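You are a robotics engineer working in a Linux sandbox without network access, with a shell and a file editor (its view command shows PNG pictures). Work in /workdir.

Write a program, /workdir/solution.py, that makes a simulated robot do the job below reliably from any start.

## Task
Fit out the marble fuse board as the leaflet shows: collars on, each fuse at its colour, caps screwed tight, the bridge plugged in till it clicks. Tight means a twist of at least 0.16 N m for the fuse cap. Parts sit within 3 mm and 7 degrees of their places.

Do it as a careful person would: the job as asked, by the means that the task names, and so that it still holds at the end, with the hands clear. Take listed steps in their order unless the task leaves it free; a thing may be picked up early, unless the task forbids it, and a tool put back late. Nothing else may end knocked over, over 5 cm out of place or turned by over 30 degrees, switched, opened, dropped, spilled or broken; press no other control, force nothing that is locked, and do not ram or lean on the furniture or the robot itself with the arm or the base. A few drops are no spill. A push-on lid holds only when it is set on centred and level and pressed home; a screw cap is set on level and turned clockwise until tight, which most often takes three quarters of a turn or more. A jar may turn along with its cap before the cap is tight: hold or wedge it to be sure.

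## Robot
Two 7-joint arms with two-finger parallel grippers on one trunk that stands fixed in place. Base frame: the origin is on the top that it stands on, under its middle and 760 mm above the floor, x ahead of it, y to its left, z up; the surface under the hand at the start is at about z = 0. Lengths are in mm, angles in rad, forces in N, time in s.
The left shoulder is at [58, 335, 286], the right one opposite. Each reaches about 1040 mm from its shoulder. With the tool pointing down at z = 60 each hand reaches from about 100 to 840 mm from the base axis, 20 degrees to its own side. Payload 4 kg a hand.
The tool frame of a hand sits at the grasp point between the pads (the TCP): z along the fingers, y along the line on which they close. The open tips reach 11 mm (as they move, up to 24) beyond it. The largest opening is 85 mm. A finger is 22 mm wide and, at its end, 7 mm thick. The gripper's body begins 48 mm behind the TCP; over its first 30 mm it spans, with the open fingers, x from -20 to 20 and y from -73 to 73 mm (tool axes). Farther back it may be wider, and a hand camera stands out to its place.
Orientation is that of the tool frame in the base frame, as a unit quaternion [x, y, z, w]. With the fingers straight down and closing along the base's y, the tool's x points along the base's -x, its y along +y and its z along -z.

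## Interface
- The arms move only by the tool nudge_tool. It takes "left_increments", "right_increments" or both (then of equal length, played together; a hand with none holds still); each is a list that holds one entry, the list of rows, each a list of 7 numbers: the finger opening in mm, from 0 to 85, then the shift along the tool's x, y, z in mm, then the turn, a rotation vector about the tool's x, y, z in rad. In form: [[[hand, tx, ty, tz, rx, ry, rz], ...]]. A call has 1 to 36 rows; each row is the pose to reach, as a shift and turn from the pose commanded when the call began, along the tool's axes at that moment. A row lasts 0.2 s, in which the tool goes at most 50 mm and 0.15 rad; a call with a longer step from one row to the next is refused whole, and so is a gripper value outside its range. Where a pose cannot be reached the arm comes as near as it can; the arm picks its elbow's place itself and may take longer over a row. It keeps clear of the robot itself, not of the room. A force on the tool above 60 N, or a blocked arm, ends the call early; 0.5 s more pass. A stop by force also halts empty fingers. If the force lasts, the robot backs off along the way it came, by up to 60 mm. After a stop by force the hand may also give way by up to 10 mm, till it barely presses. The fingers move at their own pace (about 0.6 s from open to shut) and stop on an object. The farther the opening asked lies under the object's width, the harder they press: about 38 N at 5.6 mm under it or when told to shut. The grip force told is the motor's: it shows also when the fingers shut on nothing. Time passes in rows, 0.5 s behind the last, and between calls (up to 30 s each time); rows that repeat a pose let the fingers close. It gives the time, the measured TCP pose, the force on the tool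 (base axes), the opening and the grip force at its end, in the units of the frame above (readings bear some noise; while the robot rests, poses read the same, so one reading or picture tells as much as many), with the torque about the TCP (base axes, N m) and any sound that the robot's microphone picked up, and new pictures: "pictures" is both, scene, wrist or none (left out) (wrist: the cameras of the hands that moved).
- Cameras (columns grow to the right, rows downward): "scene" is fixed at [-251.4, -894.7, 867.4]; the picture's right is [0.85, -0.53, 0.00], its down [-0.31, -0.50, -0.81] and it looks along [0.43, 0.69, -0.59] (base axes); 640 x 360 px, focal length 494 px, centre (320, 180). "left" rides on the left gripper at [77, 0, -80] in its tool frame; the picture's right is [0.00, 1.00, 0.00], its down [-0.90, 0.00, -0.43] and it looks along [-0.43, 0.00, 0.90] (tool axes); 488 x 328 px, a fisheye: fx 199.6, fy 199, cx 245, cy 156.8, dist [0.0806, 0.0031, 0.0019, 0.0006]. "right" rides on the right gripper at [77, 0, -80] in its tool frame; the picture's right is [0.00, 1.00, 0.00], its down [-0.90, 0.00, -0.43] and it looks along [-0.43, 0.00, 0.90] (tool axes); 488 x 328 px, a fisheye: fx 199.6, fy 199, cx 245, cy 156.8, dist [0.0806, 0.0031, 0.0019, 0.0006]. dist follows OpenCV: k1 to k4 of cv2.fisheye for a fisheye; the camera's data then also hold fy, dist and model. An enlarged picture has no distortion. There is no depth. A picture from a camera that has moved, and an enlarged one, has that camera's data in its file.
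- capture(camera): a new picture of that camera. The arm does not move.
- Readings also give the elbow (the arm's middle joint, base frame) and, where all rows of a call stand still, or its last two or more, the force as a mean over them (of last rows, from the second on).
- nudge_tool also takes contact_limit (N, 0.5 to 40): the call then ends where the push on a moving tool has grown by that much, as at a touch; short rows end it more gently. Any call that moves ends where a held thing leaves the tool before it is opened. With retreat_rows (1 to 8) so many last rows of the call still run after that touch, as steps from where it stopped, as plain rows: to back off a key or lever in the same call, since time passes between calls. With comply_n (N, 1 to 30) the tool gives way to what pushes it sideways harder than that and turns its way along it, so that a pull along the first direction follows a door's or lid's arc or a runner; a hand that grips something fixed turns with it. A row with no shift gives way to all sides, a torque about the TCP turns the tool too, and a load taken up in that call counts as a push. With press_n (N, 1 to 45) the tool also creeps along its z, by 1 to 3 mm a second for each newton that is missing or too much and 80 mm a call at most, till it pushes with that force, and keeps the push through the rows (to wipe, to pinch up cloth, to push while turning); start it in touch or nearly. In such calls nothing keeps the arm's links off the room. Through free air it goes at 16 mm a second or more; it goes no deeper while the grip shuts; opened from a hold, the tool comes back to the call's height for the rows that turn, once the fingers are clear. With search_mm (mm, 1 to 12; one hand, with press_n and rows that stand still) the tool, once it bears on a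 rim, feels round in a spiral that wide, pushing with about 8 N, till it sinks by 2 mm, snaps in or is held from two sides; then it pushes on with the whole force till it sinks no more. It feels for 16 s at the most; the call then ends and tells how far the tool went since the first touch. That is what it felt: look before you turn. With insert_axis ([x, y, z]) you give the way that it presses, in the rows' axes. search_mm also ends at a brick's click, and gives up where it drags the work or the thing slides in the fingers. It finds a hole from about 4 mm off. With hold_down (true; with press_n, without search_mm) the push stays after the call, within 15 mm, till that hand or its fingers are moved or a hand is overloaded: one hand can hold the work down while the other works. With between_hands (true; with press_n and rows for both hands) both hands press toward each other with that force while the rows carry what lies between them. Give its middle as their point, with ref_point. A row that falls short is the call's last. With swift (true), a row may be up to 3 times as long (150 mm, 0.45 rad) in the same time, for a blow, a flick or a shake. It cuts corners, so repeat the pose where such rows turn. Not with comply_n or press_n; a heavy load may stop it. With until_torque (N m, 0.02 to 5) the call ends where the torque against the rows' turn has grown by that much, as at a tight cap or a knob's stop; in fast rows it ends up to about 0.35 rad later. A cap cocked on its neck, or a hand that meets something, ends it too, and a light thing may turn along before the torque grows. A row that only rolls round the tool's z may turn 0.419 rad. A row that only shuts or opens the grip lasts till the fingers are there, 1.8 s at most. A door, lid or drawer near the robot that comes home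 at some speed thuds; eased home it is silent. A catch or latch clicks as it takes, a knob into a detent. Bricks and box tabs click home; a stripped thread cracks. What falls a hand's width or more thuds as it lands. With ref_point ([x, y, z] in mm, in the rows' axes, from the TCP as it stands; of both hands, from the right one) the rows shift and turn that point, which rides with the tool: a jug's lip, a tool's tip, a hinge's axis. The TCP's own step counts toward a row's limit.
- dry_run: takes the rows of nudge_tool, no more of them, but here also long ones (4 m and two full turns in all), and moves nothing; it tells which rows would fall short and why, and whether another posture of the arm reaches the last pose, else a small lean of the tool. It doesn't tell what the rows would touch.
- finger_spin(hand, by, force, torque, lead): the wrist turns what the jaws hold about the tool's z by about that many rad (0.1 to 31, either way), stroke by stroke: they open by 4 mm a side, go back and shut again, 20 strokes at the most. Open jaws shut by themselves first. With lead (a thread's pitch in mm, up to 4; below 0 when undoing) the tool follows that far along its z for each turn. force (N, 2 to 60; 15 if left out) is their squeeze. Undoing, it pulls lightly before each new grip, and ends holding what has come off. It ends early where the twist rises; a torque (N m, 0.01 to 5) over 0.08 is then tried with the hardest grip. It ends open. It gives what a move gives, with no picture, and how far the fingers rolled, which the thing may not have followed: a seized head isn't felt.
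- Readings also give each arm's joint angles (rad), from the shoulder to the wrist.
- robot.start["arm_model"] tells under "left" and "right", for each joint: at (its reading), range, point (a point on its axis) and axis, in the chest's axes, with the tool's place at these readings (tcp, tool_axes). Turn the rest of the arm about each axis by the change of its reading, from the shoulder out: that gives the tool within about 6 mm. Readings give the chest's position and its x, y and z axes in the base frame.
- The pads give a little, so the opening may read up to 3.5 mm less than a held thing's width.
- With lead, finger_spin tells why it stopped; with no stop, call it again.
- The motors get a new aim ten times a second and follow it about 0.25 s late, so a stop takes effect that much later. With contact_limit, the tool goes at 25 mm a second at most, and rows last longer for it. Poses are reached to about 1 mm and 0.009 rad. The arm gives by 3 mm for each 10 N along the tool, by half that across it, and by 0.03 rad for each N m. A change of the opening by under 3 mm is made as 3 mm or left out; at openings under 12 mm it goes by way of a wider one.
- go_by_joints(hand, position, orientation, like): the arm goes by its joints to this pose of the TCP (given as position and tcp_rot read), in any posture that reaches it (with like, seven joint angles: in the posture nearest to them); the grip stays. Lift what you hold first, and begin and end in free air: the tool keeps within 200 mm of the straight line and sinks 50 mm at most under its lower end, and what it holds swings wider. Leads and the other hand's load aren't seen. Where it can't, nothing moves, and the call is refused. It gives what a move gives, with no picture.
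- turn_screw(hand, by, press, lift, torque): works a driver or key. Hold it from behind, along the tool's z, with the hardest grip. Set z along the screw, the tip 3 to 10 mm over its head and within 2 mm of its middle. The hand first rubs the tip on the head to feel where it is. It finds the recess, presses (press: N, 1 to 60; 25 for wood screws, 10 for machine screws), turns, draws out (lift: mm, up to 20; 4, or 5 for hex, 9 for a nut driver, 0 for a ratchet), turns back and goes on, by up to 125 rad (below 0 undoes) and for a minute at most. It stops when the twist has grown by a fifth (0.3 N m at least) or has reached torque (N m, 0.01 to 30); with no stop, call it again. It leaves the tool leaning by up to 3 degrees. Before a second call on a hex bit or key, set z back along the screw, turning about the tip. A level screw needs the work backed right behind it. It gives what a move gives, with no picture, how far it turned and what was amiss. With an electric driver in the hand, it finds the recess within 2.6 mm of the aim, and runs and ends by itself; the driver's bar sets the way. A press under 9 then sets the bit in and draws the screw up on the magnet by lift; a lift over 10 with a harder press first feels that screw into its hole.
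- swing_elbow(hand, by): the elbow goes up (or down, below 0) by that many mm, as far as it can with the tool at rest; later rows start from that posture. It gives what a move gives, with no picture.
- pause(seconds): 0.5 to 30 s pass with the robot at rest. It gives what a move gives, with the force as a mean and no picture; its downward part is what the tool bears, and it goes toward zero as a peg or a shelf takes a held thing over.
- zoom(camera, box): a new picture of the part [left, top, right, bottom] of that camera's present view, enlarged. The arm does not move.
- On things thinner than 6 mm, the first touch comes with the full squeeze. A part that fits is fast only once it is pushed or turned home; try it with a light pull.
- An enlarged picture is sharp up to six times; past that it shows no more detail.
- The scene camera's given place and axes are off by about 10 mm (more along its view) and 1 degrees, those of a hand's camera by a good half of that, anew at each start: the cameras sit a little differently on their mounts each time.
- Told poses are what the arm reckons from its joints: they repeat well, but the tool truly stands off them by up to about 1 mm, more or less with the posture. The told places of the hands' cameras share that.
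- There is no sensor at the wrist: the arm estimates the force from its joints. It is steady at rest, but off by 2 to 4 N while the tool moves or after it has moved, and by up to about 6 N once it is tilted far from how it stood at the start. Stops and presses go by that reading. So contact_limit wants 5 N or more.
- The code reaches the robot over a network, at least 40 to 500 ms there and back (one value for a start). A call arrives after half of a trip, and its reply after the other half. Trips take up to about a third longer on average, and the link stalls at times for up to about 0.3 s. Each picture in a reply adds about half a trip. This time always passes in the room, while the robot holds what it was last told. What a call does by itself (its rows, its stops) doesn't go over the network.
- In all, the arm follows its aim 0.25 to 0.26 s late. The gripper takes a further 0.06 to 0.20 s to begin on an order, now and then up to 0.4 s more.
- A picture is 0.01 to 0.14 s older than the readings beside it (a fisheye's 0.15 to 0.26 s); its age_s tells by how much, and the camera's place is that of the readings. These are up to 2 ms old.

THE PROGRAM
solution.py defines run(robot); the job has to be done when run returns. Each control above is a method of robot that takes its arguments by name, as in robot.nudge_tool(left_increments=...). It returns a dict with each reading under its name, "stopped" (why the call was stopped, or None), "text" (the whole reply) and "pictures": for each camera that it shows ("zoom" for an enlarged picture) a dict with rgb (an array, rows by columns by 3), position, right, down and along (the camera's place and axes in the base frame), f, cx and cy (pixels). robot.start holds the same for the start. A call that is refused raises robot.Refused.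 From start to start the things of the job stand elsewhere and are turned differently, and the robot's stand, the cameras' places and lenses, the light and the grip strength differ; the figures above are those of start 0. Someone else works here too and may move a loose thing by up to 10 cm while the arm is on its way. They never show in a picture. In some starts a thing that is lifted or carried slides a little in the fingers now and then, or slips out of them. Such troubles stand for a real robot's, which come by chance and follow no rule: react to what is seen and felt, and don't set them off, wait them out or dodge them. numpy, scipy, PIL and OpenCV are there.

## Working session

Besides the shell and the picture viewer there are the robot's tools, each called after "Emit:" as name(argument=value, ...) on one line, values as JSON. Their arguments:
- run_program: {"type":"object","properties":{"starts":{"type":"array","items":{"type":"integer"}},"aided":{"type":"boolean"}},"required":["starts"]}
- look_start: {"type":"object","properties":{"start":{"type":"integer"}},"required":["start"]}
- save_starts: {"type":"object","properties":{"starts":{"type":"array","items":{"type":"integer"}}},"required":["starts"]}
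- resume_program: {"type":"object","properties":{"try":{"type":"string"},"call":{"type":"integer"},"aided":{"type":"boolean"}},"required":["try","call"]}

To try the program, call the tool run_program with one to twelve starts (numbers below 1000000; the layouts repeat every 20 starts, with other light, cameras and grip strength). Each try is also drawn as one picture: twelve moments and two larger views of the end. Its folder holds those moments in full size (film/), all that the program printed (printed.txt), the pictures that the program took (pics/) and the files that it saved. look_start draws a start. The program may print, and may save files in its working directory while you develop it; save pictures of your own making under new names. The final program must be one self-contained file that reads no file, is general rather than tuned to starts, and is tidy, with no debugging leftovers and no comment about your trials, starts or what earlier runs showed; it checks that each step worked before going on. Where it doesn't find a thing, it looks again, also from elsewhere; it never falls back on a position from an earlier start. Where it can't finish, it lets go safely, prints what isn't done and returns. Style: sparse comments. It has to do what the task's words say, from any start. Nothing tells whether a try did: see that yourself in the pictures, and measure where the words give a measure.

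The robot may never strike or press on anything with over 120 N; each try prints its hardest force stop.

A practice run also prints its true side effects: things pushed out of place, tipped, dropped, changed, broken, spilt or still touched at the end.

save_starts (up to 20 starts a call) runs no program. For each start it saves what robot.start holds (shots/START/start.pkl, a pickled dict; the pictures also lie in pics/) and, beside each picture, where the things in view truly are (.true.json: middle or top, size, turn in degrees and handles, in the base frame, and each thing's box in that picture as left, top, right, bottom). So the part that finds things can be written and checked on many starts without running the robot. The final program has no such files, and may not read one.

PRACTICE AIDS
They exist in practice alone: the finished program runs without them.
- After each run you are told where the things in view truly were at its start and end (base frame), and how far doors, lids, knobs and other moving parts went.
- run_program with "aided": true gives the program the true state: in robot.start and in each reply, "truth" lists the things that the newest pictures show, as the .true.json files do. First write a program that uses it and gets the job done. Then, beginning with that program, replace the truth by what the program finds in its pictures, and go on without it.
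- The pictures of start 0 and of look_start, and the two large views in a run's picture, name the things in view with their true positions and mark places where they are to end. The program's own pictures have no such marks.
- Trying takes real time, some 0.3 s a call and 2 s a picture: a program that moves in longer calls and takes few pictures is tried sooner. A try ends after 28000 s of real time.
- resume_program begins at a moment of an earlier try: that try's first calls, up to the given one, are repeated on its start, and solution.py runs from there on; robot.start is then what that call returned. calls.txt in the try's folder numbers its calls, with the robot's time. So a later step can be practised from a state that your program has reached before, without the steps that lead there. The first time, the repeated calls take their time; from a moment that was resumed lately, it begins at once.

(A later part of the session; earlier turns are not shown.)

```bash
cd /workdir; sed -n 1,420p solution.py
```

```text
"""Fits out the marble fuse board: collars, fuses, caps, bridge.

Every thing is found by fitting a small solid model to pictures of the hand cameras.
Lengths are in mm and angles in rad; a pose is a 4 x 4 matrix.
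"""
import contextlib
import copy
import dataclasses
import functools
import itertools
import re

import cv2
import numpy as np
from scipy import ndimage
from scipy.optimize import least_squares
from scipy.spatial import ConvexHull
from scipy.spatial.transform import Rotation, Slerp

HANDS = ('left', 'right')
OTHER = {'left': 'right', 'right': 'left'}
X, Y, Z = np.eye(3)


def shift(x=0.0, y=0.0, z=0.0):
    pose = np.eye(4)
    pose[:3, 3] = x, y, z
    return pose


def turn(vector):
    pose = np.eye(4)
    pose[:3, :3] = Rotation.from_rotvec(vector).as_matrix()
    return pose


def rotvec(pose):
    return Rotation.from_matrix(pose[..., :3, :3]).as_rotvec()


def apply(pose, points):
    return points @ np.swapaxes(pose[..., :3, :3], -1, -2) + (pose[..., None, :3, 3] if pose.ndim > 2 else pose[:3, 3])


def unit(v):
    return v / (np.linalg.norm(v, axis=-1, keepdims=True) + 1e-12)


def wrap(angle):
    return (angle + np.pi) % (2 * np.pi) - np.pi


def apart(a, b):
    """Distance and angle between poses."""
    between = inv(a) @ b
    return norm(between[..., :3, 3], axis=-1), norm(rotvec(between), axis=-1)


def downward(yaw, lean=0.0):
    """Tool pointing down; a positive lean raises the side that carries the camera."""
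    return turn(Z * yaw) @ np.diag([-1.0, 1.0, -1.0, 1.0]) @ turn(Y * lean)


inv = np.linalg.inv
norm = np.linalg.norm


# ---------------------------------------------------------------- solid models

STUFFS = 12
OTHER_STUFF, WHITE, BRASS, DARK, GREEN, RED, BLUE, WOOD, TABLE, GLASS, GLOSS, SHEEN = range(STUFFS)


def box(stuff, x, y, z, bevel=0.0):
    return 'box', (x[0], y[0], z[0], x[1], y[1], z[1], bevel, stuff)


def tube(stuff, z, radius, bore=0.0, at=(0.0, 0.0)):
    low, high = radius if isinstance(radius, tuple) else (radius, radius)
    return 'tube', (*at, *z, low, high, bore, stuff)


class Solid:
    """Boxes and upright, possibly tapered or hollow cylinders, each of one stuff."""

    def __init__(self, *pieces, pitch=2.0):
        self.boxes = np.array([p for kind, p in pieces if kind == 'box'], float).reshape(-1, 8)
        self.tubes = np.array([p for kind, p in pieces if kind == 'tube'], float).reshape(-1, 8)
        self.stuff = np.r_[self.boxes[:, 7], self.tubes[:, 7]].astype(int)
        self.pitch = pitch
        edges = [e for b in self.boxes for e in self.box_edges(b)] + [e for t in self.tubes for e in self.rims(t)]
        self.edges = np.concatenate(edges)
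        self.low, self.high = self.edges[:, :3].min(0), self.edges[:, :3].max(0)
        self.middle = (self.low + self.high) / 2
        self.radius = norm(self.edges[:, :3] - self.middle, axis=1).max()

    def spread(self, length):
        count = int(np.clip(length / self.pitch, 1, 48))
        return (np.arange(count) + 0.5) / count

    def box_edges(self, b):
        """Rows of place, direction, the way in to the centre of the bevel, and its radius."""
        for k, i, j in ((0, 1, 2), (1, 2, 0), (2, 0, 1)):
            s = self.spread(b[k + 3] - b[k] - 2 * b[6])
            for high_i, high_j in itertools.product((0, 1), repeat=2):
                rows = np.zeros((len(s), 10))
                rows[:, k] = b[k] + b[6] + s * (b[k + 3] - b[k] - 2 * b[6])
                rows[:, [i, j, 3 + k, 9]] = b[i + 3 * high_i], b[j + 3 * high_j], 1, b[6]
                rows[:, [6 + i, 6 + j]] = b[6] * (1 - 2 * high_i), b[6] * (1 - 2 * high_j)
                yield rows

    def rims(self, t):
        for z, r in ((t[2], t[4]), (t[3], t[5]), (t[2], t[6]), (t[3], t[6])):
            if r > 0:
                a = 2 * np.pi * self.spread(max(2 * np.pi * r, 12 * self.pitch))
                rows = np.zeros((len(a), 10))
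                rows[:, :5] = np.c_[t[0] + r * np.cos(a), t[1] + r * np.sin(a), 0 * a + z, -np.sin(a), np.cos(a)]
                yield rows

    def outline(self, eye):
        """All edges, with the flanks of the cylinders as they are seen from the eye."""
        rows = [self.edges]
        for x, y, z0, z1, r0, r1, _, _ in self.tubes[self.tubes[:, 3] - self.tubes[:, 2] > 1.5]:
            to = eye - (x, y, z0)
            cosine = (r0 + (r1 - r0) * to[2] / (z1 - z0)) / (norm(to[:2]) + 1e-9)
            s = self.spread(z1 - z0)[:, None]
            for sign in (1, -1) if abs(cosine) < 1 else ():
                a = np.arctan2(to[1], to[0]) + sign * np.arccos(cosine)
                low, high = (np.array([x + r * np.cos(a), y + r * np.sin(a), z]) for r, z in ((r0, z0), (r1, z1)))
                rows.append(np.c_[low + s * (high - low), 0 * s + unit(high - low), np.zeros((len(s), 4))])
        return np.concatenate(rows)

    def cast(self, eye, rays):
        """Distance to the first hit, and its stuff, for each ray."""
        rays = np.where(np.abs(rays) < 1e-7, 1e-7, rays).astype(np.float32)
        dx, dy, dz = rays.T[:, :, None]
        near = ((self.boxes[:, :3] - eye).astype(np.float32)[None] / rays[:, None]).T
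        far = ((self.boxes[:, 3:6] - eye).astype(np.float32)[None] / rays[:, None]).T
        enter, leave = np.minimum(near, far).max(0).T, np.maximum(near, far).min(0).T
        hits = [np.where((enter <= leave) & (enter > 0), enter, np.inf)]
        if len(self.tubes):
            x, y, z0, z1, r0, r1, bore, _ = (self.tubes - [*eye, eye[2], 0, 0, 0, 0]).T.astype(np.float32)
            slope = (r1 - r0) / (z1 - z0)
            best = np.full((len(rays), len(x)), np.inf, np.float32)
            for z, r in ((z0, r0), (z1, r1)):
                t = z / dz
                off = (t * dx - x) ** 2 + (t * dy - y) ** 2
                best = np.where((off <= r * r) & (off >= bore * bore) & (t > 0) & (t < best), t, best)
            for r, k, sign in ((r0 - slope * z0, slope, -1), (bore, 0 * slope, 1)):
                a = dx * dx + dy * dy - (k * dz) ** 2 + 1e-9
                b = dx * x + dy * y + k * r * dz
                square = b * b - a * (x * x + y * y - r * r)
                t = (b + sign * np.sqrt(np.maximum(square, 0))) / a
                best = np.where((square > 0) & (t * dz >= z0) & (t * dz <= z1) & (t > 0) & (t < best), t, best)
            hits.append(best)
        hits = np.concatenate(hits, 1)
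        far = hits.min(1)
        return far, np.where(np.isfinite(far), self.stuff[hits.argmin(1)], OTHER_STUFF)

    def distance(self, points):
        """Signed distance from the surface, with the bores filled."""
        best = np.full(points.shape[:-1], np.inf, np.float32)
        x, y, z = np.moveaxis(points, -1, 0)
        gaps = [(np.maximum(b[0] - x, x - b[3]), np.maximum(b[1] - y, y - b[4]), np.maximum(b[2] - z, z - b[5]))
                for b in self.boxes]
        gaps += [(np.hypot(x - t[0], y - t[1]) - max(t[4], t[5]), np.maximum(t[2] - z, z - t[3])) for t in self.tubes]
        for gap in gaps:
            gap = np.array(gap)
            best = np.minimum(best, norm(np.maximum(gap, 0), axis=0) + np.minimum(gap.max(0), 0))
        return best


def cast_all(things, eye, rays):
    """Like Solid.cast for pairs of solid and pose; also tells which of them was hit."""
    far, stuff, which = np.full(len(rays), np.inf), np.zeros(len(rays), int), np.full(len(rays), -1)
    for k, (solid, pose) in enumerate(things):
        to = apply(pose, solid.middle) - eye
        near = np.flatnonzero(to @ to - np.maximum(rays @ to, 0) ** 2 < solid.radius ** 2 + 25)
        t, s = solid.cast(apply(inv(pose), eye), rays[near] @ pose[:3, :3])
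        front = t < far[near]
        far[near[front]], stuff[near[front]], which[near[front]] = t[front], s[front], k
    return far, stuff, which


SOCKETS = {'green': (-68.0, -14.0), 'red': (0.0, -14.0), 'blue': (68.0, -14.0)}
PAINT = {'green': GREEN, 'red': RED, 'blue': BLUE}
PLUG = (66.0, 49.0)


def board_model():
    pieces = [box(WHITE, (-107, 107), (-75, 75), (0, 20), bevel=3),
              box(WHITE, (-93, 6), (39, 59), (20, 33)),
              box(WHITE, (PLUG[0] - 23, PLUG[0] + 23), (PLUG[1] - 12, PLUG[1] + 12), (20, 38))]
    pieces += [tube(BRASS, (33, 35.4), 3.4, at=(x, 49)) for x in range(-80, 0, 18)]
    pieces += [tube(DARK, (38, 38.1), 2.7, at=(PLUG[0] + x, PLUG[1])) for x in (-9.5, 9.5)]
    for colour, (x, y) in SOCKETS.items():
        pieces += [box(PAINT[colour], (x - 28.9, x + 28.9), (-70, -46), (20, 20.2)),
                   box(WHITE, (x - 27.8, x + 27.8), (y - 27.8, y + 27.8), (20, 25.5)),
                   tube(WHITE, (25.5, 36), 26, at=(x, y)),
                   tube(BRASS, (36, 58.3), 17.3, bore=15.6, at=(x, y)),
                   tube(OTHER_STUFF, (36, 54), 15.5, at=(x, y))]
    return Solid(*pieces, pitch=3.0)


def fuse_model(paint):
    return Solid(tube(BRASS, (0, 6), 4), tube(WHITE, (6, 12), (6, 11)), tube(WHITE, (12, 24.7), 11),
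                 tube(paint, (24.7, 44.5), 11.1), tube(WHITE, (44.5, 46.3), (11, 10.7)), tube(BRASS, (46.3, 50), 8.8),
                 tube(paint, (50, 50.1), 6), pitch=1.5)


BOARD = board_model()
PLATE = box(WOOD, (-75, 75), (-115, 115), (0, 10))
PLATES = (Solid(PLATE, box(WOOD, (25, 55), (-110, 110), (10, 32)), pitch=4.0),
          Solid(PLATE, box(WOOD, (28, 52), (-100, -50), (10, 26)), pitch=3.0))
BRIDGE = (box(DARK, (-19.8, 19.8), (-8.9, 8.9), (14.4, 42), bevel=2.3),
          *[tube(BRASS, (0.3, 14.4), 2.2, at=(x, 0)) for x in (-9.5, 9.5)])
MODELS = {
    'collar': Solid(*[tube(stuff, z, 24.8, bore=18.4)
                      for stuff, z in ((DARK, (0, 1.7)), (GLOSS, (1.7, 16.3)), (DARK, (16.3, 18)))],
                    *[tube(SHEEN, (z, z + 0.05), 23.5, bore=19.4) for z in (-0.05, 18)]),
    'cap': Solid(tube(BRASS, (0, 12.9), (13.7, 15), bore=12.5), tube(WHITE, (12.9, 26.8), 18.75, bore=12.5),
                 tube(WHITE, (26.8, 36), (18.75, 17.15)), tube(GLASS, (36, 36.05), 5.7)),
    'bridge': Solid(*BRIDGE, pitch=1.5),
    **{colour + ' fuse': fuse_model(paint) for colour, paint in PAINT.items()},
}
CLOSE_UP = {
    **MODELS,
    'collar': Solid(*[tube(DARK, z, r, bore=18.7)
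                      for z, r in (((0, 1.8), (23, 24.8)), ((1.8, 16.2), 24.8), ((16.2, 18), (24.8, 23)))]),
    'bridge': Solid(*BRIDGE, box(SHEEN, (-18.3, 18.3), (-7.4, 7.4), (42, 42.05), bevel=0.01), pitch=1.5),
}
KEY_STUFF = {'collar': DARK, 'bridge': DARK, 'cap': WHITE, **{c + ' fuse': paint for c, paint in PAINT.items()}}
ARM_BASE = Solid(tube(OTHER_STUFF, (0, 290), 56), pitch=12.0)


def tip_reach(opening):
    """How far the finger tips stand out beyond the TCP; the fingers swing on links."""
    return np.sqrt(57.15 ** 2 - (opening / 2 - 4.9) ** 2) - 32.04


@functools.lru_cache(maxsize=None)
def hand_model(opening):
    half, tip = opening / 2, tip_reach(opening)
    pieces = [box(DARK, (-20, 20), (-40, 40), (-85, -48)), box(DARK, (-48, 42), (-42, 42), (-140, -72)),
              box(DARK, (-45, 85), (-45, 45), (-170, -135)), box(DARK, (60, 102), (-25, 25), (-115, -70))]
    for side in (-1, 1):
        for x, y, z in ((11, (half, half + 7.5), (tip - 37.5, tip)),
                        (10, (half + 7.5, half + 12), (tip - 37.5, tip - 16)),
                        (15, (half + 1, half + 24), (tip - 50, tip - 33)),
                        (20, (min(half, 20), min(half + 42, 73)), (-85, tip - 48))):
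            pieces.append(box(DARK, (-x, x), sorted(side * v for v in y), z))
    return Solid(*pieces, pitch=7.0)


# Shades of each stuff, in hundredths of a natural log: weight; the mean lightness, redness and blueness;
# their spreads; and how redness goes with lightness, and blueness with both.
COLOURS = (
    (WHITE, 0.15, 495, 10, -20, 25, 7, 9, 0.0, 0.0, -1.2),
    (WHITE, 0.90, 538, 0, 0, 24, 4.5, 5.5, -0.09, 0.12, -0.5),
    (BRASS, 0.08, 385, 35, -146, 29, 13, 28, -0.12, -0.8, 0.0),
    (BRASS, 0.15, 440, 29, -176, 26, 7, 27, -0.08, 1.1, -1.1),
    (BRASS, 0.25, 495, 21, -72, 28, 6, 17, -0.14, 0.4, -2.5),
    (DARK, 0.30, 370, 40, -80, 32, 8, 27, -0.09, -0.4, -1.5),
    (DARK, 0.30, 350, 8, -12, 45, 14, 12, 0.0, 0.0, -0.5),
    (DARK, 0.60, 435, 16, -14, 36, 8, 8, -0.16, 0.1, -0.6),
    (GREEN, 0.15, 435, -75, -65, 35, 20, 16, 0.2, 0.2, 0.3),
    (GREEN, 0.55, 484, -58, -47, 28, 14, 9, 0.5, 0.14, 0.6),
    (RED, 0.25, 430, 115, -70, 35, 20, 26, -0.4, 0.45, -0.7),
    (RED, 0.40, 492, 80, -21, 25, 16, 11, -0.6, 0.15, -0.4),
    (BLUE, 0.15, 440, -60, 56, 35, 28, 13, 0.0, 0.0, -0.25),
    (BLUE, 0.50, 502, -42, 46, 25, 14, 10, 0.5, 0.0, -0.6),
    (WOOD, 0.15, 440, 35, -92, 30, 8, 25, -0.08, 0.1, -3.5),
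    (WOOD, 1.20, 513, 21, -36, 25, 6, 10, -0.2, 0.27, -1.4),
    (TABLE, 1.30, 486, -24, -8, 24, 7, 5.5, 0.09, 0.08, 0.15),
    (TABLE, 0.25, 435, -23, -13, 35, 8, 8, 0.0, 0.07, 0.0),
)
LOOKS = np.eye(STUFFS, dtype=np.float32)
LOOKS[OTHER_STUFF] = 0
LOOKS[BRASS, [WOOD, WHITE]] = 0.3
LOOKS[DARK, WHITE] = 0.2
LOOKS[WHITE, WOOD] = 0.2
LOOKS[[GREEN, RED, BLUE], DARK] = 0.25
LOOKS[GLASS] = 1 - LOOKS[WHITE]
LOOKS[GLOSS, [DARK, BRASS, WOOD, TABLE, WHITE]] = 1.0, 0.8, 0.6, 0.4, 0.3
LOOKS[SHEEN, [DARK, WHITE]] = 1.0, 0.8
LIGHTNESS = np.full(STUFFS, 0.5)
LIGHTNESS[[WHITE, DARK, GLASS, GLOSS, OTHER_STUFF]] = 1.0, 0.0, 0.3, 0.3, 0.7


# ---------------------------------------------------------------- seeing

FLAT = (10, 10, 0.4, 0.002, 0.002, 0.1)
ROUGHLY_FLAT = (10, 10, 8, 0.015, 0.015, 0.1)
MOUNT_DOUBT = (6, 6, 10, 0.012, 0.012, 0.012)
SURE = 0.3


def colour_table():
    """For each colour, with the marble at 200, the chance of each stuff."""
    levels = np.log((np.arange(48) + 0.5) ** 2 / 8 + 12)
    r, g, b = (c.ravel() for c in np.meshgrid(levels, levels, levels, indexing='ij'))
    tone = np.c_[(r + g + b) / 3, r - g, b - g] * 100
    odds = np.zeros((len(tone), STUFFS))
    odds[:, OTHER_STUFF] = 2e-8
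    for stuff, weight, light, red, blue, *spread, red_slope, blue_slope, blue_by_red in COLOURS:
        off = tone - (light, red, blue)
        off[:, 2] -= blue_slope * off[:, 0] + blue_by_red * off[:, 1]
        off[:, 1] -= red_slope * off[:, 0]
        odds[:, stuff] += weight / np.prod(spread) * (1 + np.sum((off / spread) ** 2, 1) / 12) ** -7.5
    return (odds / odds.sum(1, keepdims=True)).astype(np.float32).reshape(48, 48, 48, STUFFS)


class Camera:
    """What is known of a hand's camera: its place on the tool and the colour that it gives to marble."""

    table = None

    def __init__(self, mount):
        self.told = self.mount = mount
        self.white = np.array([185.0, 172.0, 158.0])
        if Camera.table is None:
            Camera.table = colour_table()

    def chances(self, colours):
        cell = np.clip(np.sqrt(colours * (1600 / self.white)), 0, 47).astype(np.uint8)
        return self.table[cell[..., 0], cell[..., 1], cell[..., 2]]


class View:
    """An enlarged picture, with the hands that stood in it."""

    def __init__(self, picture, camera, tool, hands):
        self.rgb = cv2.GaussianBlur(picture['rgb'].astype(np.float32), (0, 0), 0.7)
        self.f, self.centre = picture['f'], np.array([picture['cx'], picture['cy']]) - 0.5
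        self.size = np.array(self.rgb.shape[1::-1])
        self.camera, self.tool, self.hands = camera, tool, hands

    @property
    def pose(self):
        return self.tool @ self.camera.mount

    @property
    def eye(self):
        return self.pose[:3, 3]

    def project(self, points):
        local = apply(inv(self.pose), points)
        return local[..., :2] / np.maximum(local[..., 2:], 1e-3) * self.f + self.centre

    def rays(self, pixels):
        return unit(np.c_[(pixels - self.centre) / self.f, np.ones(len(pixels))]) @ self.pose[:3, :3].T

    def shows(self, pixels, margin=3):
        return np.all((pixels > margin) & (pixels < self.size - 1 - margin), -1)

    def colours(self, pixels):
        flat = np.clip(pixels, -9, 9999).reshape(-1, 2).astype(np.float32)
        rows = np.resize(flat, (len(flat) // 1024 + 1, 1024, 2))
        found = cv2.remap(self.rgb, rows, None, cv2.INTER_LINEAR, borderMode=cv2.BORDER_REPLICATE)
        return found.reshape(-1, 3)[:len(flat)].reshape(*pixels.shape[:-1], 3)

    def chances(self, pixels):
        return self.camera.chances(self.colours(pixels))

    def surface(self, solid, pose, others, count=22):
        """Pixels on a grid at which the solid shows, their stuff, and which share of it they are."""
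        pixels = self.project(apply(pose, solid.edges[:, :3]))
        low, high = np.clip([pixels.min(0), pixels.max(0)], -self.size, 2 * self.size)
        grid = np.stack(np.meshgrid(*np.linspace(low, high, count).T), -1).reshape(-1, 2)
        far, stuff, _ = cast_all([(solid, pose)], self.eye, self.rays(grid))
        grid, stuff, far = (a[np.isfinite(far)] for a in (grid, stuff, far))
        seen = self.shows(grid) & (cast_all([*others, *self.hands], self.eye, self.rays(grid))[0] > far - 3)
        return grid[seen], stuff[seen], seen.sum() / max(len(seen), 1)

    def likeness(self, solid, pose, others, count=22):
        """How well the colours agree with the solid at that pose, from 0 to 1."""
        pixels, stuff, _ = self.surface(solid, pose, others, count)
        match = np.sum(self.chances(pixels) * LOOKS[stuff], 1)
        kinds = [(np.sqrt(np.sum(stuff == s)), match[stuff == s].mean()) for s in set(stuff) - {OTHER_STUFF}]
        return sum(n * m for n, m in kinds) / (sum(n for n, _ in kinds) + 0.5)


class Edges:
    """The edges of a solid that a view should show, each with the steps in colour found across it."""

    def __init__(self, view, solid, pose, others, reach):
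        self.view = view
        eye = apply(inv(pose), view.eye)
        rows = solid.outline(eye)
        shown = view.shows(view.project(apply(pose, rows[:, :3])))
        rows, flank = rows[shown], np.flatnonzero(shown) >= len(solid.edges)
        sight = rows[:, :3] - eye
        depth = norm(sight, axis=1)
        across = unit(np.cross(rows[:, 3:6], sight))
        (far_a, a), (far_b, b) = (solid.cast(eye, unit(sight + s * across)) for s in (-0.12, 0.12))
        gap_a, gap_b = np.minimum(far_a - depth, 99), np.minimum(far_b - depth, 99)
        step = np.abs(gap_a - gap_b) > 2.5
        keep = (np.abs(np.minimum(gap_a, gap_b)) < np.where(flank, 5, 0.9)) & (step | (a != b) & (rows[:, 9] == 0))
        keep &= (a != OTHER_STUFF) | (b != OTHER_STUFF)
        keep &= norm(np.cross(rows[:, 3:6], unit(sight)), axis=1) > 0.3
        for side in (-1.5, 1.5):
            rays = unit(sight[keep] + side * across[keep]) @ pose[:3, :3].T
            keep[keep] = cast_all([*others, *view.hands], view.eye, rays)[0] > depth[keep] - 4
        outward = across * np.where(gap_a < gap_b, 1, -1)[:, None]
        self.points = (rows[:, :3] + rows[:, 6:9] + rows[:, 9:] * outward)[keep]
        self.count = len(self.points)
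        if not self.count:
            return
        world = apply(pose, self.points)
        self.start = view.project(world)
        along = unit(view.project(world + 0.1 * rows[keep, 3:6] @ pose[:3, :3].T) - self.start)
        normal = along[:, ::-1] * (1, -1)
        side = np.sum((view.project(world + 0.1 * across[keep] @ pose[:3, :3].T) - self.start) * normal, 1)
        self.normal = normal * np.sign(side)[:, None]
        self.scale = view.f / np.median(depth[keep])
        self.search(along, a[keep], b[keep], reach)

    def search(self, along, a, b, reach):
        pace = max(0.8, reach * self.scale / 14, self.scale / 5)
        width = int(np.clip(1.0 * self.scale / pace, 2, 5))
```

```bash
cd /workdir; cat src/d_arm.py src/e_rig.py
```

```text
# ---------------------------------------------------------------- kinematics

LIMB = 48.0


class Arm:
    def __init__(self, start, hand):
        model = start['arm_model'][hand]
        chest = shift(*start['chest position'])
        chest[:3, :3] = np.array(start['chest axes']).T
        self.at = np.array(model['at'])
        self.range = np.array(model['range'])
        self.points = apply(chest, np.array(model['point']))
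        self.axes = unit(np.array(model['axis']) @ chest[:3, :3].T)
        self.tool = shift(*model['tcp'])
        self.tool[:3, :3] = Rotation.from_matrix(np.array(model['tool_axes']).T).as_matrix()
        self.tool = chest @ self.tool
        self.shoulder = np.array([*self.points[0, :2], self.points[1, 2]])
        self.upper = norm(self.points[3] - self.points[1])
        self.fore = norm(self.points[5] - self.points[3])
        self.hand = norm(self.tool[:3, 3] - self.points[5])

    def forward(self, q):
        """Joint places, joint axes and tool poses for rows of joint angles."""
        frame = np.tile(np.eye(4), (len(q), 1, 1))
        points, axes = [], []
        for point, axis, by in zip(self.points, self.axes, (q - self.at).T):
            points.append(frame[:, :3, :3] @ point + frame[:, :3, 3])
            axes.append(frame[:, :3, :3] @ axis)
            k = np.cross(np.eye(3), axis)
            step = np.tile(np.eye(4), (len(q), 1, 1))
            step[:, :3, :3] += np.sin(by)[:, None, None] * k + (1 - np.cos(by))[:, None, None] * (k @ k)
            step[:, :3, 3] = point - step[:, :3, :3] @ point
            frame = frame @ step
        return np.stack(points, 1), np.stack(axes, 1), frame @ self.tool

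    def misfit(self, q, poses):
        """The joints' places and axes, how far the tool is from the poses, and how each joint moves it."""
        points, axes, tool = self.forward(q)
        error = np.c_[(poses[:, :3, 3] - tool[:, :3, 3]) / 300,
                      rotvec(poses[:, :3, :3] @ np.swapaxes(tool[:, :3, :3], 1, 2))]
        return points, axes, error, np.concatenate([np.cross(axes, tool[:, None, :3, 3] - points) / 300, axes], 2)

    @staticmethod
    def step(error, slopes):
        step = np.linalg.solve(slopes @ np.swapaxes(slopes, 1, 2) + 3e-4 * np.eye(7), slopes @ error[..., None])[..., 0]
        return step / np.maximum(1, np.abs(step).max(1, keepdims=True) / 0.6)

    def room(self, q):
        """How far the joints are from their stops, and the wrist from being straight."""
        room = np.minimum(q - self.range[:, 0], self.range[:, 1] - q) * (1, 1, 1, 3, 1, 1, 1)
        return np.minimum(room.min(-1), np.abs(q[..., 5]) + 0.03)

    def solve(self, poses, swivel, seed=None):
        """Joint angles with the elbow swung out of its highest place by swivel, and whether they reach the poses."""
        reach = poses[:, :3, 3] - self.hand * poses[:, :3, 2] - self.shoulder
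        side = unit(np.cross(Z, reach))
        up = np.cross(unit(reach), side)
        normal = side * np.cos(swivel)[:, None] - up * np.sin(swivel)[:, None]
        q = self.guess(reach) if seed is None else seed.copy()
        for _ in range(22 if seed is None else 10):
            points, axes, error, slopes = self.misfit(q, poses)
            aside = np.sum(normal * (self.shoulder - points[:, 3]), 1)
            swings = np.sum(np.cross(axes, points[:, 3:4] - points) * normal[:, None], 2) * (np.arange(7) < 3)
            q += self.step(np.c_[error, aside / 600], np.concatenate([slopes, swings[..., None] / 600], 2))
        if seed is None:
            back = wrap(q[:, 5]) < 0
            flipped = back != (np.abs(wrap(q[:, 4] + np.pi * back)) > 2.6)
            q[flipped, 4:] = q[flipped, 4:] * [1, -1, 1] + [np.pi, 0, np.pi]
            q = wrap(q)
        return q, norm(error, axis=1) < 0.01

    def follow(self, q, poses):
        """The joint angles along a path when the arm picks its own posture: it moves its joints the least."""
        found = [q[None]]
        for pose in np.repeat(poses, 2, 0):
            found.append(found[-1] + self.step(*self.misfit(found[-1], pose[None])[2:]))
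        return np.concatenate(found[2::2])

    def stages(self, joints):
        """A few of the rows of joint angles, such that even turns from one to the next keep the tool on their path."""
        path, first = self.forward(joints)[2], 0
        length = np.r_[0, np.cumsum(norm(np.diff(joints, axis=0), axis=1) + 1e-6)]
        while first < len(joints) - 1:
            for last in range(len(joints) - 1, first, -1):
                share = (length[first:last + 1, None] - length[first]) / (length[last] - length[first])
                between = self.forward(joints[first] + share * (joints[last] - joints[first]))[2]
                far, angle = apart(between, path[first:last + 1])
                sag = min(between[0, 2, 3], between[-1, 2, 3]) - between[:, 2, 3].min()
                if (far + 80 * angle).max() < 15 and sag < 25 and length[last] - length[first] < 2.2:
                    break
            yield last
            first = last

    def guess(self, reach):
        far = np.clip(norm(reach, axis=1), 200, self.upper + self.fore - 5)
        bend = np.arccos((far ** 2 - self.upper ** 2 - self.fore ** 2) / (2 * self.upper * self.fore))
        rise = np.arctan2(self.fore * np.sin(bend), self.upper + self.fore * np.cos(bend))
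        q = np.zeros((len(reach), 7))
        q[:, 0] = np.arctan2(reach[:, 1], reach[:, 0]) * np.sign(self.axes[0, 2])
        q[:, 1] = np.arctan2(norm(reach[:, :2], axis=1), reach[:, 2]) - rise
        q[:, 3] = bend
        q[:, 5] = np.clip(np.pi - q[:, 1] - bend, 0.5, 2.0)
        return q

    def bones(self, q):
        """Centres of balls of radius LIMB that cover the arm from the shoulder to the finger tips."""
        joints, _, tool = self.forward(q)
        ends = [joints[:, 1], joints[:, 3], joints[:, 5], tool[:, :3, 3] - 120 * tool[:, :3, 2]]
        balls = [a + (b - a) * k / count for a, b, count in zip(ends, ends[1:], (7, 5, 3)) for k in range(count)]
        gripper = np.array([(0, 0, -120), (60, 0, -95), (0, -30, -60), (0, 30, -60), (0, 0, -20)])
        return np.concatenate([np.stack(balls, 1), apply(tool, gripper)], 1)

    def swivel(self, q):
        joints = self.forward(np.atleast_2d(q))[0] - self.shoulder
        side = unit(np.cross(Z, joints[:, 5]))
        up = np.cross(unit(joints[:, 5]), side)
        return np.arctan2(np.sum(joints[:, 3] * side, 1), np.sum(joints[:, 3] * up, 1))

    def adapt(self, q, pose):
        """Joint angles for the pose in the posture of q."""
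        return self.solve(pose[None], self.swivel(q), q[None])[0][0]


# ---------------------------------------------------------------- moving

class Trouble(Exception):
    """A step did not go as it should."""


class FellShort(Trouble):
    """An arm could not go where it was sent."""


@dataclasses.dataclass
class Stance:
    hand: str
    pose: np.ndarray
    q: np.ndarray
    cost: float


@dataclasses.dataclass
class Load:
    """A part in a hand: its pose in the tool's frame, as last seen and as it last settled, and where it came from."""
    hand: str
    kind: str
    hold: np.ndarray
    width: float
    origin: np.ndarray
    failures: int = 0

    def __post_init__(self):
        self.settled = self.hold


def camera_pose(picture):
    pose = shift(*picture['position'])
    pose[:3, :3] = Rotation.from_matrix(np.array([picture[k] for k in ('right', 'down', 'along')]).T).as_matrix()
    return pose


def paced(path, step):
    """The poses of the rows that follow a path, the last row a short one."""
    path = np.array(path)
    far, angle = apart(path[:-1], path[1:])
    length = np.r_[0, np.cumsum(np.maximum(far / step, angle / 0.135) + 1e-6)]
    brisk = max(length[-1] - 0.25, 0)
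    marks = np.r_[np.linspace(0, brisk, int(np.ceil(brisk)) + 1)[1:], length[-1]]
    rows = np.tile(np.eye(4), (len(marks), 1, 1))
    rows[:, :3, :3] = Slerp(length, Rotation.from_matrix(path[:, :3, :3]))(marks).as_matrix()
    rows[:, :3, 3] = np.array([np.interp(marks, length, p) for p in path[:, :3, 3].T]).T
    return rows


class Rig:
    """The arms, their fingers and their cameras."""

    def __init__(self, robot):
        self.robot, self.state, self.load = robot, robot.start, None
        self.knocks = self.snaps = 0
        self.arms = {hand: Arm(robot.start, hand) for hand in HANDS}
        self.lenses = {hand: robot.start['pictures'][hand] for hand in HANDS}
        self.cameras = {hand: Camera(inv(self.pose(hand)) @ camera_pose(self.lenses[hand])) for hand in HANDS}
        self.opening = dict.fromkeys(HANDS, 85.0)

    def pose(self, hand):
        pose = shift(*self.state[hand + '_position'])
        pose[:3, :3] = Rotation.from_quat(self.state[hand + '_tcp_rot']).as_matrix()
        return pose

    def joints(self, hand):
        return np.array(self.state[hand + '_joint angles'])

    def width(self, hand):
        return self.state[hand + '_width']

    def holds(self, hand):
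        return self.load is not None and self.load.hand == hand

    def lowest(self, hand, poses):
        """Height of the lowest point of the hand and its load."""
        points = hand_model(round(self.width(hand))).edges[:, :3]
        if self.holds(hand):
            points = np.r_[points, apply(self.load.hold, MODELS[self.load.kind].edges[:, :3])]
        return apply(poses, points)[..., 2].min(-1)

    def call(self, control, **arguments):
        """Runs a control; tells whether it ended early."""
        try:
            self.state = getattr(self.robot, control)(**arguments)
        except self.robot.Refused as refusal:
            raise FellShort(f'{control} was refused: {refusal}') from None
        self.snaps += bool(re.search('heard:.*(snap|click)', self.state['text']))
        if self.load and self.width(self.load.hand) < 7:
            self.load = None
            raise Trouble('the part slipped out of the fingers')
        return bool(self.state['stopped'])

    def rows(self, hand, rows, **options):
        return self.call('nudge_tool', **{hand + '_increments': [np.array(rows, float).tolist()]}, **options)

    def increments(self, hand, poses):
        steps = inv(self.pose(hand)) @ poses
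        return np.c_[np.full(len(steps), self.opening[hand]), steps[:, :3, 3], rotvec(steps)]

    def play(self, hand, poses, **options):
        """Takes a hand through a pose for each row; tells whether a touch ended it early."""
        for rows in np.array_split(poses, len(poses) // 21 + 1):
            if self.rows(hand, self.increments(hand, rows), **options):
                if 'as was asked' in self.state['stopped']:
                    return True
                self.knocked()
            if not self.is_at(hand, rows[-1], 7):
                raise FellShort('the arm fell short')
        return False

    def knocked(self):
        self.knocks += 1
        raise Trouble('the arm was stopped: ' + self.state['stopped'])

    def is_at(self, hand, pose, within):
        far, angle = apart(self.pose(hand), pose)
        return far < within and angle < within / 100

    def line(self, hand, *poses, step=25.0, **options):
        return self.play(hand, paced([self.pose(hand), *poses], step), **options)

    def feel(self, hand, *poses, force=8.0):
        return self.line(hand, *poses, step=10.0, contact_limit=force)

    def rise(self, hand, level):
        for _ in range(2):
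            by = level - self.lowest(hand, self.pose(hand))
            if by > 2:
                with contextlib.suppress(FellShort):
                    self.line(hand, shift(z=by) @ self.pose(hand), step=35.0)
        if self.lowest(hand, self.pose(hand)) < level - 7:
            raise FellShort('the arm cannot lift its hand')

    def reaches(self, stance, pose):
        """Whether the hand can go straight to the pose, if need be after taking the posture of the stance."""
        hand = stance.hand

        def in_reach():
            rows = self.increments(hand, paced([self.pose(hand), pose], 40.0))
            return 'fall short' not in self.robot.dry_run(**{hand + '_increments': [rows.tolist()]})['text']

        if in_reach():
            return True
        self.by_joints(hand, self.pose(hand), self.arms[hand].adapt(stance.q, self.pose(hand)))
        return in_reach()

    def by_joints(self, hand, goal, q):
        if self.call('go_by_joints', hand=hand, position=goal[:3, 3].tolist(), like=q.tolist(),
                     orientation=Rotation.from_matrix(goal[:3, :3]).as_quat().tolist()):
            self.knocked()
        if not self.is_at(hand, goal, 15):
            raise FellShort('the arm fell short')

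    def fingers(self, hand, opening):
        self.opening[hand] = float(np.clip(opening, 0, 85))
        self.rows(hand, [[self.opening[hand], 0, 0, 0, 0, 0, 0]])
        return self.width(hand)

    def press(self, hand, force, **options):
        """Pushes straight down."""
        self.rows(hand, [[self.opening[hand], 0, 0, 0, 0, 0, 0]] * 5, press_n=force,
                  insert_axis=(-self.pose(hand)[2, :3]).tolist(), **options)

    def look(self, hand, point, half):
        """An enlarged picture of what lies within half of the point."""
        camera, lens = self.cameras[hand], self.lenses[hand]
        sight = apply(inv(self.pose(hand) @ camera.mount), np.array(point, float))
        angle = np.arctan2(norm(sight[:2]), sight[2])
        centre = unit(sight[:2]) * angle * (1 + lens['dist'][0] * angle ** 2) * lens['f'] + (lens['cx'], lens['cy'])
        size = np.array(lens['rgb'].shape[1::-1])
        side = np.clip(lens['f'] * np.arctan2(half, norm(sight)), 30, 125)
        centre = np.clip(centre, side, size - side)
        frame = np.r_[centre - side, centre + side].astype(int).tolist()
        picture = self.robot.zoom(camera=hand, box=frame)['pictures']['zoom']
        hands = [(hand_model(round(self.width(h))), self.pose(h)) for h in HANDS]
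        return View(picture, camera, self.pose(hand), hands)
```

```bash
cd /workdir; cat src/f_plan.py
```

```text
# ---------------------------------------------------------------- planning

SIDE = {'left': 1, 'right': -1}
SWIVELS = np.array([0.45, 0.1, 0.75, -0.3])
LEANS = (0.0, 0.18, 0.32, 0.45, 0.58, -0.2, -0.38)
STEEPEST = np.cos(0.66)

# Things of unknown height stand beyond the free ground: how far out the hand and wrist may be, by their height.
HEIGHTS, LEEWAY = (0, 200, 330, 375, 376), (-30, -20, 60, 110, 999)
WRIST = Solid(*[tube(DARK, (z - 60, z), 52) for z in (-170, -280)], pitch=25)
SHELL = np.r_[hand_model(60).edges[::5, :3], WRIST.edges[:, :3]]

# The widths that the jaws can close on; then, for each way in, the tool's pitch from the part's top,
# the height at which it aims, and how far the finger tips go past that.
QUARTER = np.pi / 2
GRIPS = {
    'collar': ((50,), ((0, 3.5, 0), (QUARTER, 9, 12), (-QUARTER, 9, 12))),
    'fuse': ((22,), ((0, 33.5, 0), (QUARTER, 19, 8.5), (-QUARTER, 19, 8.5), (np.pi, 28, 0))),
    'cap': ((38,), ((0, 14, 0), (QUARTER, 20, 14), (-QUARTER, 20, 14), (np.pi, 26, 0))),
    'bridge': ((18, 40), ((0, 22, 0), (QUARTER, 27, 6), (-QUARTER, 27, 6), (np.pi, 32, 0))),
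}


@dataclasses.dataclass
class Grip:
    """The tool's pose in a part's frame, and the openings before and after closing."""
    pose: np.ndarray
    width: float
    opening: float
    cost: float


def grips(kind, spare, shallow):
    """The grips across a part and, dearer, those on its two ends."""
    (widths, ways), length = GRIPS[kind.split()[-1]], MODELS[kind].high[2]
    ways = [(*way, 0) for way in ways] + [(QUARTER, length / 2, ways[1][2], roll) for roll in (QUARTER, -QUARTER)]
    for (k, width), (pitch, height, past, roll), lean in itertools.product(enumerate(widths), ways, LEANS):
        width, depth = length if roll else width, past - 11 * abs(np.sin(lean)) - shallow
        pose = turn(Z * k * QUARTER) @ shift(z=height) @ downward(0, pitch) @ turn(Z * roll) @ shift(z=depth)
        cost = (0.7 if lean > 0 else 1.6) * lean ** 2 + 0.4 * abs(lean) + 0.2 * k
        cost += 0.12 * shallow + 0.05 * (17 - spare) + abs(roll)
        yield Grip(pose @ turn(Y * lean) @ shift(z=-tip_reach(width)), width, width + spare, cost)


def spins(kind):
    """The turns about its axis that leave a part as it is."""
    count = 2 if kind == 'bridge' else 24
    return np.array([turn(Z * 2 * np.pi * k / count) for k in range(count)])


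def from_top(hold):
    return hold[2, 2] < -STEEPEST


def clearance(points, things):
    """Least distance of each set of points from the table and the things, as far as it is under 14."""
    gaps = np.minimum(points[..., 2], 14)
    low = points[..., 2] < 115
    places, least = points[low], gaps[low]
    for solid, pose in things:
        near = np.flatnonzero(np.all(np.abs(places[:, :2] - apply(pose, solid.middle)[:2]) < solid.radius + 14, 1))
        least[near] = np.minimum(least[near], solid.distance(apply(inv(pose), places[near])))
    gaps[low] = least
    return gaps.min(-1)


def least_gap(points, others):
    squares = np.sum(points ** 2, -1)[..., None] - 2 * points @ others.T + np.sum(others ** 2, -1)
    return np.sqrt(np.maximum(squares.min((-1, -2)), 0))


def squeeze(gap, least, enough):
    """A cost that grows as the gap narrows, and is infinite under the least."""
    return np.where(gap < least, np.inf, 2 * (np.maximum(enough - gap, 0) / (enough - least)) ** 2)


def effort(q_a, q_b):
    return 0.14 * np.abs(q_a - q_b).max(-1)


class Planner:
    """Chooses among poses of a hand by reach, by room and by the way there."""

    def __init__(self, rig, scene):
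        self.rig, self.scene, self.shunned = rig, scene, []
        self.posts = np.array([(*arm.shoulder[:2], z) for arm in rig.arms.values() for z in range(0, 330, 40)]
                              + [(0, 0, z) for z in range(0, 800, 40)], float)
        self.homes = {}
        for hand in HANDS:
            poses = [shift(250, 570 * SIDE[hand], 450) @ downward(yaw * SIDE[hand], 0.15) for yaw in (0.3, 0.0, -0.3)]
            self.homes[hand] = self.best(hand, poses, alone=True, start=0.0)

    def straying(self, poses):
        points = apply(poses, SHELL)
        return 0.08 * np.maximum(0, self.scene.beyond(points) - np.interp(points[..., 2], HEIGHTS, LEEWAY)).max(-1)

    def lifting(self, path):
        """How much higher a path must run to pass over what may stand beyond the free ground, without dips."""
        points = apply(path, SHELL)
        lift = np.maximum(0, np.interp(self.scene.beyond(points), LEEWAY, HEIGHTS) - points[..., 2]).max(-1)
        lift = ndimage.maximum_filter1d(lift, 5)
        return np.minimum(np.maximum.accumulate(lift), np.maximum.accumulate(lift[::-1])[::-1])

    def rate(self, hand, poses, openings=(85,), but=None, alone=False):
        """Costs and joint angles, for each pose and each place of the elbow."""
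        arm, poses = self.rig.arms[hand], np.array(poses)
        cost, q = np.full((len(poses), len(SWIVELS)), np.inf), np.zeros((len(poses), len(SWIVELS), 7))
        span = norm(poses[:, :3, 3] - arm.hand * poses[:, :3, 2] - arm.shoulder, axis=1)
        live = np.flatnonzero((span > 245) & (span < arm.upper + arm.fore - 10))
        if not len(live):
            return cost, q
        outline = np.concatenate([hand_model(round(o)).edges[k % 2::2, :3] for k, o in enumerate(openings)])
        points = apply(poses[live], outline)
        things = self.scene.things(but)
        own = squeeze(clearance(points + 6 * Z, things), 1.5, 11) + self.straying(poses[live])
        own += np.where(clearance(points, things) < 1.2, np.inf, 0)
        own += squeeze(least_gap(points[:, ::3], self.posts) - LIMB, 8, 45)
        for pose in (pose for h, pose in self.shunned if h == hand):
            far, angle = apart(pose, poses[live])
            own += 2.0 * ((far < 25) & (angle < 0.3))
        live, own = live[own < 50], own[own < 50]
        if not len(live):
            return cost, q
        swivels = np.tile(SWIVELS * SIDE[hand], len(live))
        found, reached = arm.solve(np.repeat(poses[live], len(SWIVELS), 0), swivels)
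        others = self.posts[norm(self.posts[:, :2] - arm.shoulder[:2], axis=1) > 1]
        if not alone:
            others = np.r_[others, self.rig.arms[OTHER[hand]].bones(self.homes[OTHER[hand]].q[None])[0]]
        posture = squeeze(arm.room(found) * reached, 0.1, 0.45)
        posture += squeeze(least_gap(arm.bones(found), others) - 2 * LIMB, 5, 60)
        cost[live] = own[:, None] + posture.reshape(len(live), -1) + 0.9 * (SWIVELS - SWIVELS[0]) ** 2
        q[live] = found.reshape(len(live), -1, 7)
        return cost, q

    def best(self, hand, poses, extra=0.0, start=1.0, **options):
        cost, q = self.rate(hand, poses, **options)
        cost = cost + np.reshape(extra, (-1, 1)) + start * effort(q, self.rig.joints(hand))
        k, s = np.unravel_index(cost.argmin(), cost.shape)
        return Stance(hand, np.array(poses[k]), q[k, s], cost[k, s])

    def route(self, stance, level):
        """Poses and joint angles of a way on which the joints turn about evenly, the hand and load above the level."""
        rig, hand, arm, share = self.rig, stance.hand, self.rig.arms[stance.hand], np.linspace(0, 1, 31)[:, None]
        now, q = rig.pose(hand), rig.joints(hand)
        seeds = q + share * (stance.q - q)
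        path = arm.forward(seeds)[2]
        straight = now[:3, 3] + share * (stance.pose[:3, 3] - now[:3, 3])
        bow = path[:, :3, 3] - path[0, :3, 3] - share * (path[-1, :3, 3] - path[0, :3, 3])
        bow[:, 2] = np.maximum(bow[:, 2], 0)
        path[0], path[-1], seeds, ways = now, stance.pose, np.array([q, *seeds, stance.q]), []
        for width in (1.0, 0.7, 0.4, 0.1):
            path[:, :3, 3] = straight + width * bow
            path[:, 2, 3] += np.maximum(0, level - rig.lowest(hand, path))
            lift = self.lifting(path)
            poses = np.array([now, *[shift(z=z) @ pose for z, pose in zip(lift, path)], path[-1]])
            joints, reached = arm.solve(poses, arm.swivel(seeds), seeds)
            stuck = np.mean(~reached | (arm.room(joints) < 0.02))
            tight = max(0, LIMB + 15 - least_gap(apply(poses, SHELL[::3]), self.posts).min())
            ways.append((lift.max() - 100 * width + 3000 * stuck + 10 * tight, poses, joints))
            if ways[-1][0] < 30 - 100 * width:
                break
        return min(ways, key=lambda way: way[0])[1:]

    def overlook(self, hand, spot, far, yaws):
        """A stance with the camera that far above the spot, and the fingers out of its way."""
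        mount, poses = self.rig.cameras[hand].mount, []
        for yaw in yaws:
            tool = downward(yaw, 0.42)
            sight = (tool @ mount)[:3, :3] @ unit(np.array([0, -0.14, 1]))
            poses.append(shift(*(np.r_[spot[:2], 0] - far * sight - (tool @ mount)[:3, 3])) @ tool)
        return self.best(hand, poses)

    def setting(self, hand, kind, hold, width, seat, start=1.0):
        """The stance in which a held part is at its seat."""
        return self.best(hand, seat @ spins(kind) @ inv(hold), openings=(width, width + 10), start=start)

    def taking(self, part, seat):
        """The stance and grip in which to take a loose part, so that it can be brought to the seat."""
        hands = sorted(HANDS, key=lambda hand: norm(part.middle - self.rig.arms[hand].shoulder))
        best = None
        for (spare, shallow), hand in itertools.product(((17, 0), (10, 0), (12, 4), (12, 8)), hands):
            found = self.takings(hand, part, seat, list(grips(part.kind, spare, shallow)))
            if found and (best is None or found[0].cost < best[0].cost):
                best = found
            if best and best[0].cost < (3.0 if from_top(inv(best[1].pose)) else 6.0) + 0.4 * (17 - spare + shallow):
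                break
        return best

    def takings(self, hand, part, seat, choices):
        found, direct, turns = [], [], spins(part.kind)
        for grip in choices:
            poses = part.pose @ turns @ grip.pose
            poses = poses[(poses[:, 2, 2] < -STEEPEST) & (np.abs(poses[:, 2, 1]) < np.abs(poses[:, 2, 1]).min() + 0.25)]
            if len(poses):
                cost, q = self.rate(hand, poses, (grip.opening, grip.width), but=part)
                cost += grip.cost + 3 * poses[:, 2, 1:2] ** 2 + effort(q, self.rig.joints(hand))
                if np.isfinite(cost.min()):
                    direct.append((cost.min(), grip, poses, cost, q))
        for least, grip, poses, cost, q in sorted(direct, key=lambda d: d[0])[:4]:
            if found and least > min(f[0].cost for f in found) - 0.2:
                break
            if from_top(inv(grip.pose)):
                then, then_q = self.rate(hand, seat @ turns @ grip.pose, (grip.width, grip.width + 10))
                cost = cost + (then.ravel() + effort(q[:, :, None], then_q.reshape(-1, 7))).min(-1)
            else:
                k, s = np.unravel_index(cost.argmin(), cost.shape)
                meeting = self.meeting(hand, part.kind, inv(grip.pose), grip.width, seat, q[k, s])
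                cost = cost + (1 + meeting[0].cost if meeting else 6)
            k, s = np.unravel_index(cost.argmin(), cost.shape)
            if np.isfinite(cost[k, s]):
                found.append((Stance(hand, poses[k], q[k, s], cost[k, s]), grip))
        return min(found, key=lambda f: f[0].cost, default=None)

    def second_grips(self, taker, kind, hold, width, seat):
        """The grips from the top in which the other hand can take over a held part and set it."""
        given = np.concatenate([hand_model(round(w)).edges[:, :3] for w in (width, width + 12)])
        found = []
        for grip in (g for shallow in (0, 5) for g in grips(kind, 14, shallow) if from_top(inv(g.pose))):
            poses = hold @ spins(kind) @ grip.pose
            poses = poses[np.abs(poses[:, 1, 1]) < 0.14]
            costs = []
            for pose in poses:
                gap = min(hand_model(round(w)).distance(apply(inv(pose), given)).min()
                          for w in (grip.width, grip.opening))
                costs.append(grip.cost + squeeze(gap, 2.5, 12))
            found += [(cost, grip, inv(hold) @ pose) for cost, pose in zip(costs, poses) if np.isfinite(cost)]
        setting, kept = {}, []
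        for cost, grip, pose in sorted(found, key=lambda f: f[0])[:12]:
            if id(grip) not in setting:
                setting[id(grip)] = self.setting(taker, kind, inv(grip.pose), grip.width, seat, start=0.0)
            stance = setting[id(grip)]
            if np.isfinite(stance.cost):
                kept.append((Grip(pose, grip.width, grip.opening, cost + stance.cost), stance))
        return sorted(kept, key=lambda k: k[0].cost)[:4]

    def meeting(self, giver, kind, hold, width, seat, start):
        """The giver's stance, the taker's stance and its grip, for passing a part from hand to hand."""
        taker, best = OTHER[giver], None
        leans = np.array([turn(Z * yaw) @ turn(Y * pitch)
                          for yaw in (0, -0.35, 0.35) for pitch in (0, -0.4, 0.4, -0.8, 0.8)])
        for grip, setting in self.second_grips(taker, kind, hold, width, seat):
            a, b = inv(hold)[:3, 2], grip.pose[:3, 2]
            across = unit(b - a) * SIDE[giver]
            ahead = unit(np.cross(a + b + 0.05 * inv(hold)[:3, 0], across))
            level = np.eye(4)
            level[:3, :3] = ahead, across, np.cross(ahead, across)
            parts = np.concatenate([shift(x, 0, 215) @ leans @ level @ shift(*-MODELS[kind].middle)
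                                    for x in (290, 340, 390)])
            give, give_q = self.rate(giver, parts @ inv(hold), (width,), alone=True)
            take, take_q = self.rate(taker, parts @ grip.pose, (grip.opening,), alone=True)
            give += effort(give_q, start)
            take += effort(take_q, self.homes[taker].q) + effort(take_q, setting.q)
            cost = give.min(1) + take.min(1) + grip.cost
            k = cost.argmin()
            if np.isfinite(cost[k]) and (best is None or cost[k] < best[0].cost):
                best = (Stance(giver, parts[k] @ inv(hold), give_q[k, give[k].argmin()], cost[k]),
                        Stance(taker, parts[k] @ grip.pose, take_q[k, take[k].argmin()], cost[k]), grip)
        return best

    def turning(self, pose, hand):
        """A stance with the tool upright in the pose, of a hand that can roll all the way round there."""
        poses, found = pose @ spins('cap'), []
        for other in HANDS:
            cost = np.sort(self.rate(other, poses, (48,))[0][:, 0])[:14].mean()
            found.append((cost + 0.7 * (other != hand), other))
        return self.best(min(found)[1], poses, openings=(48,))
```

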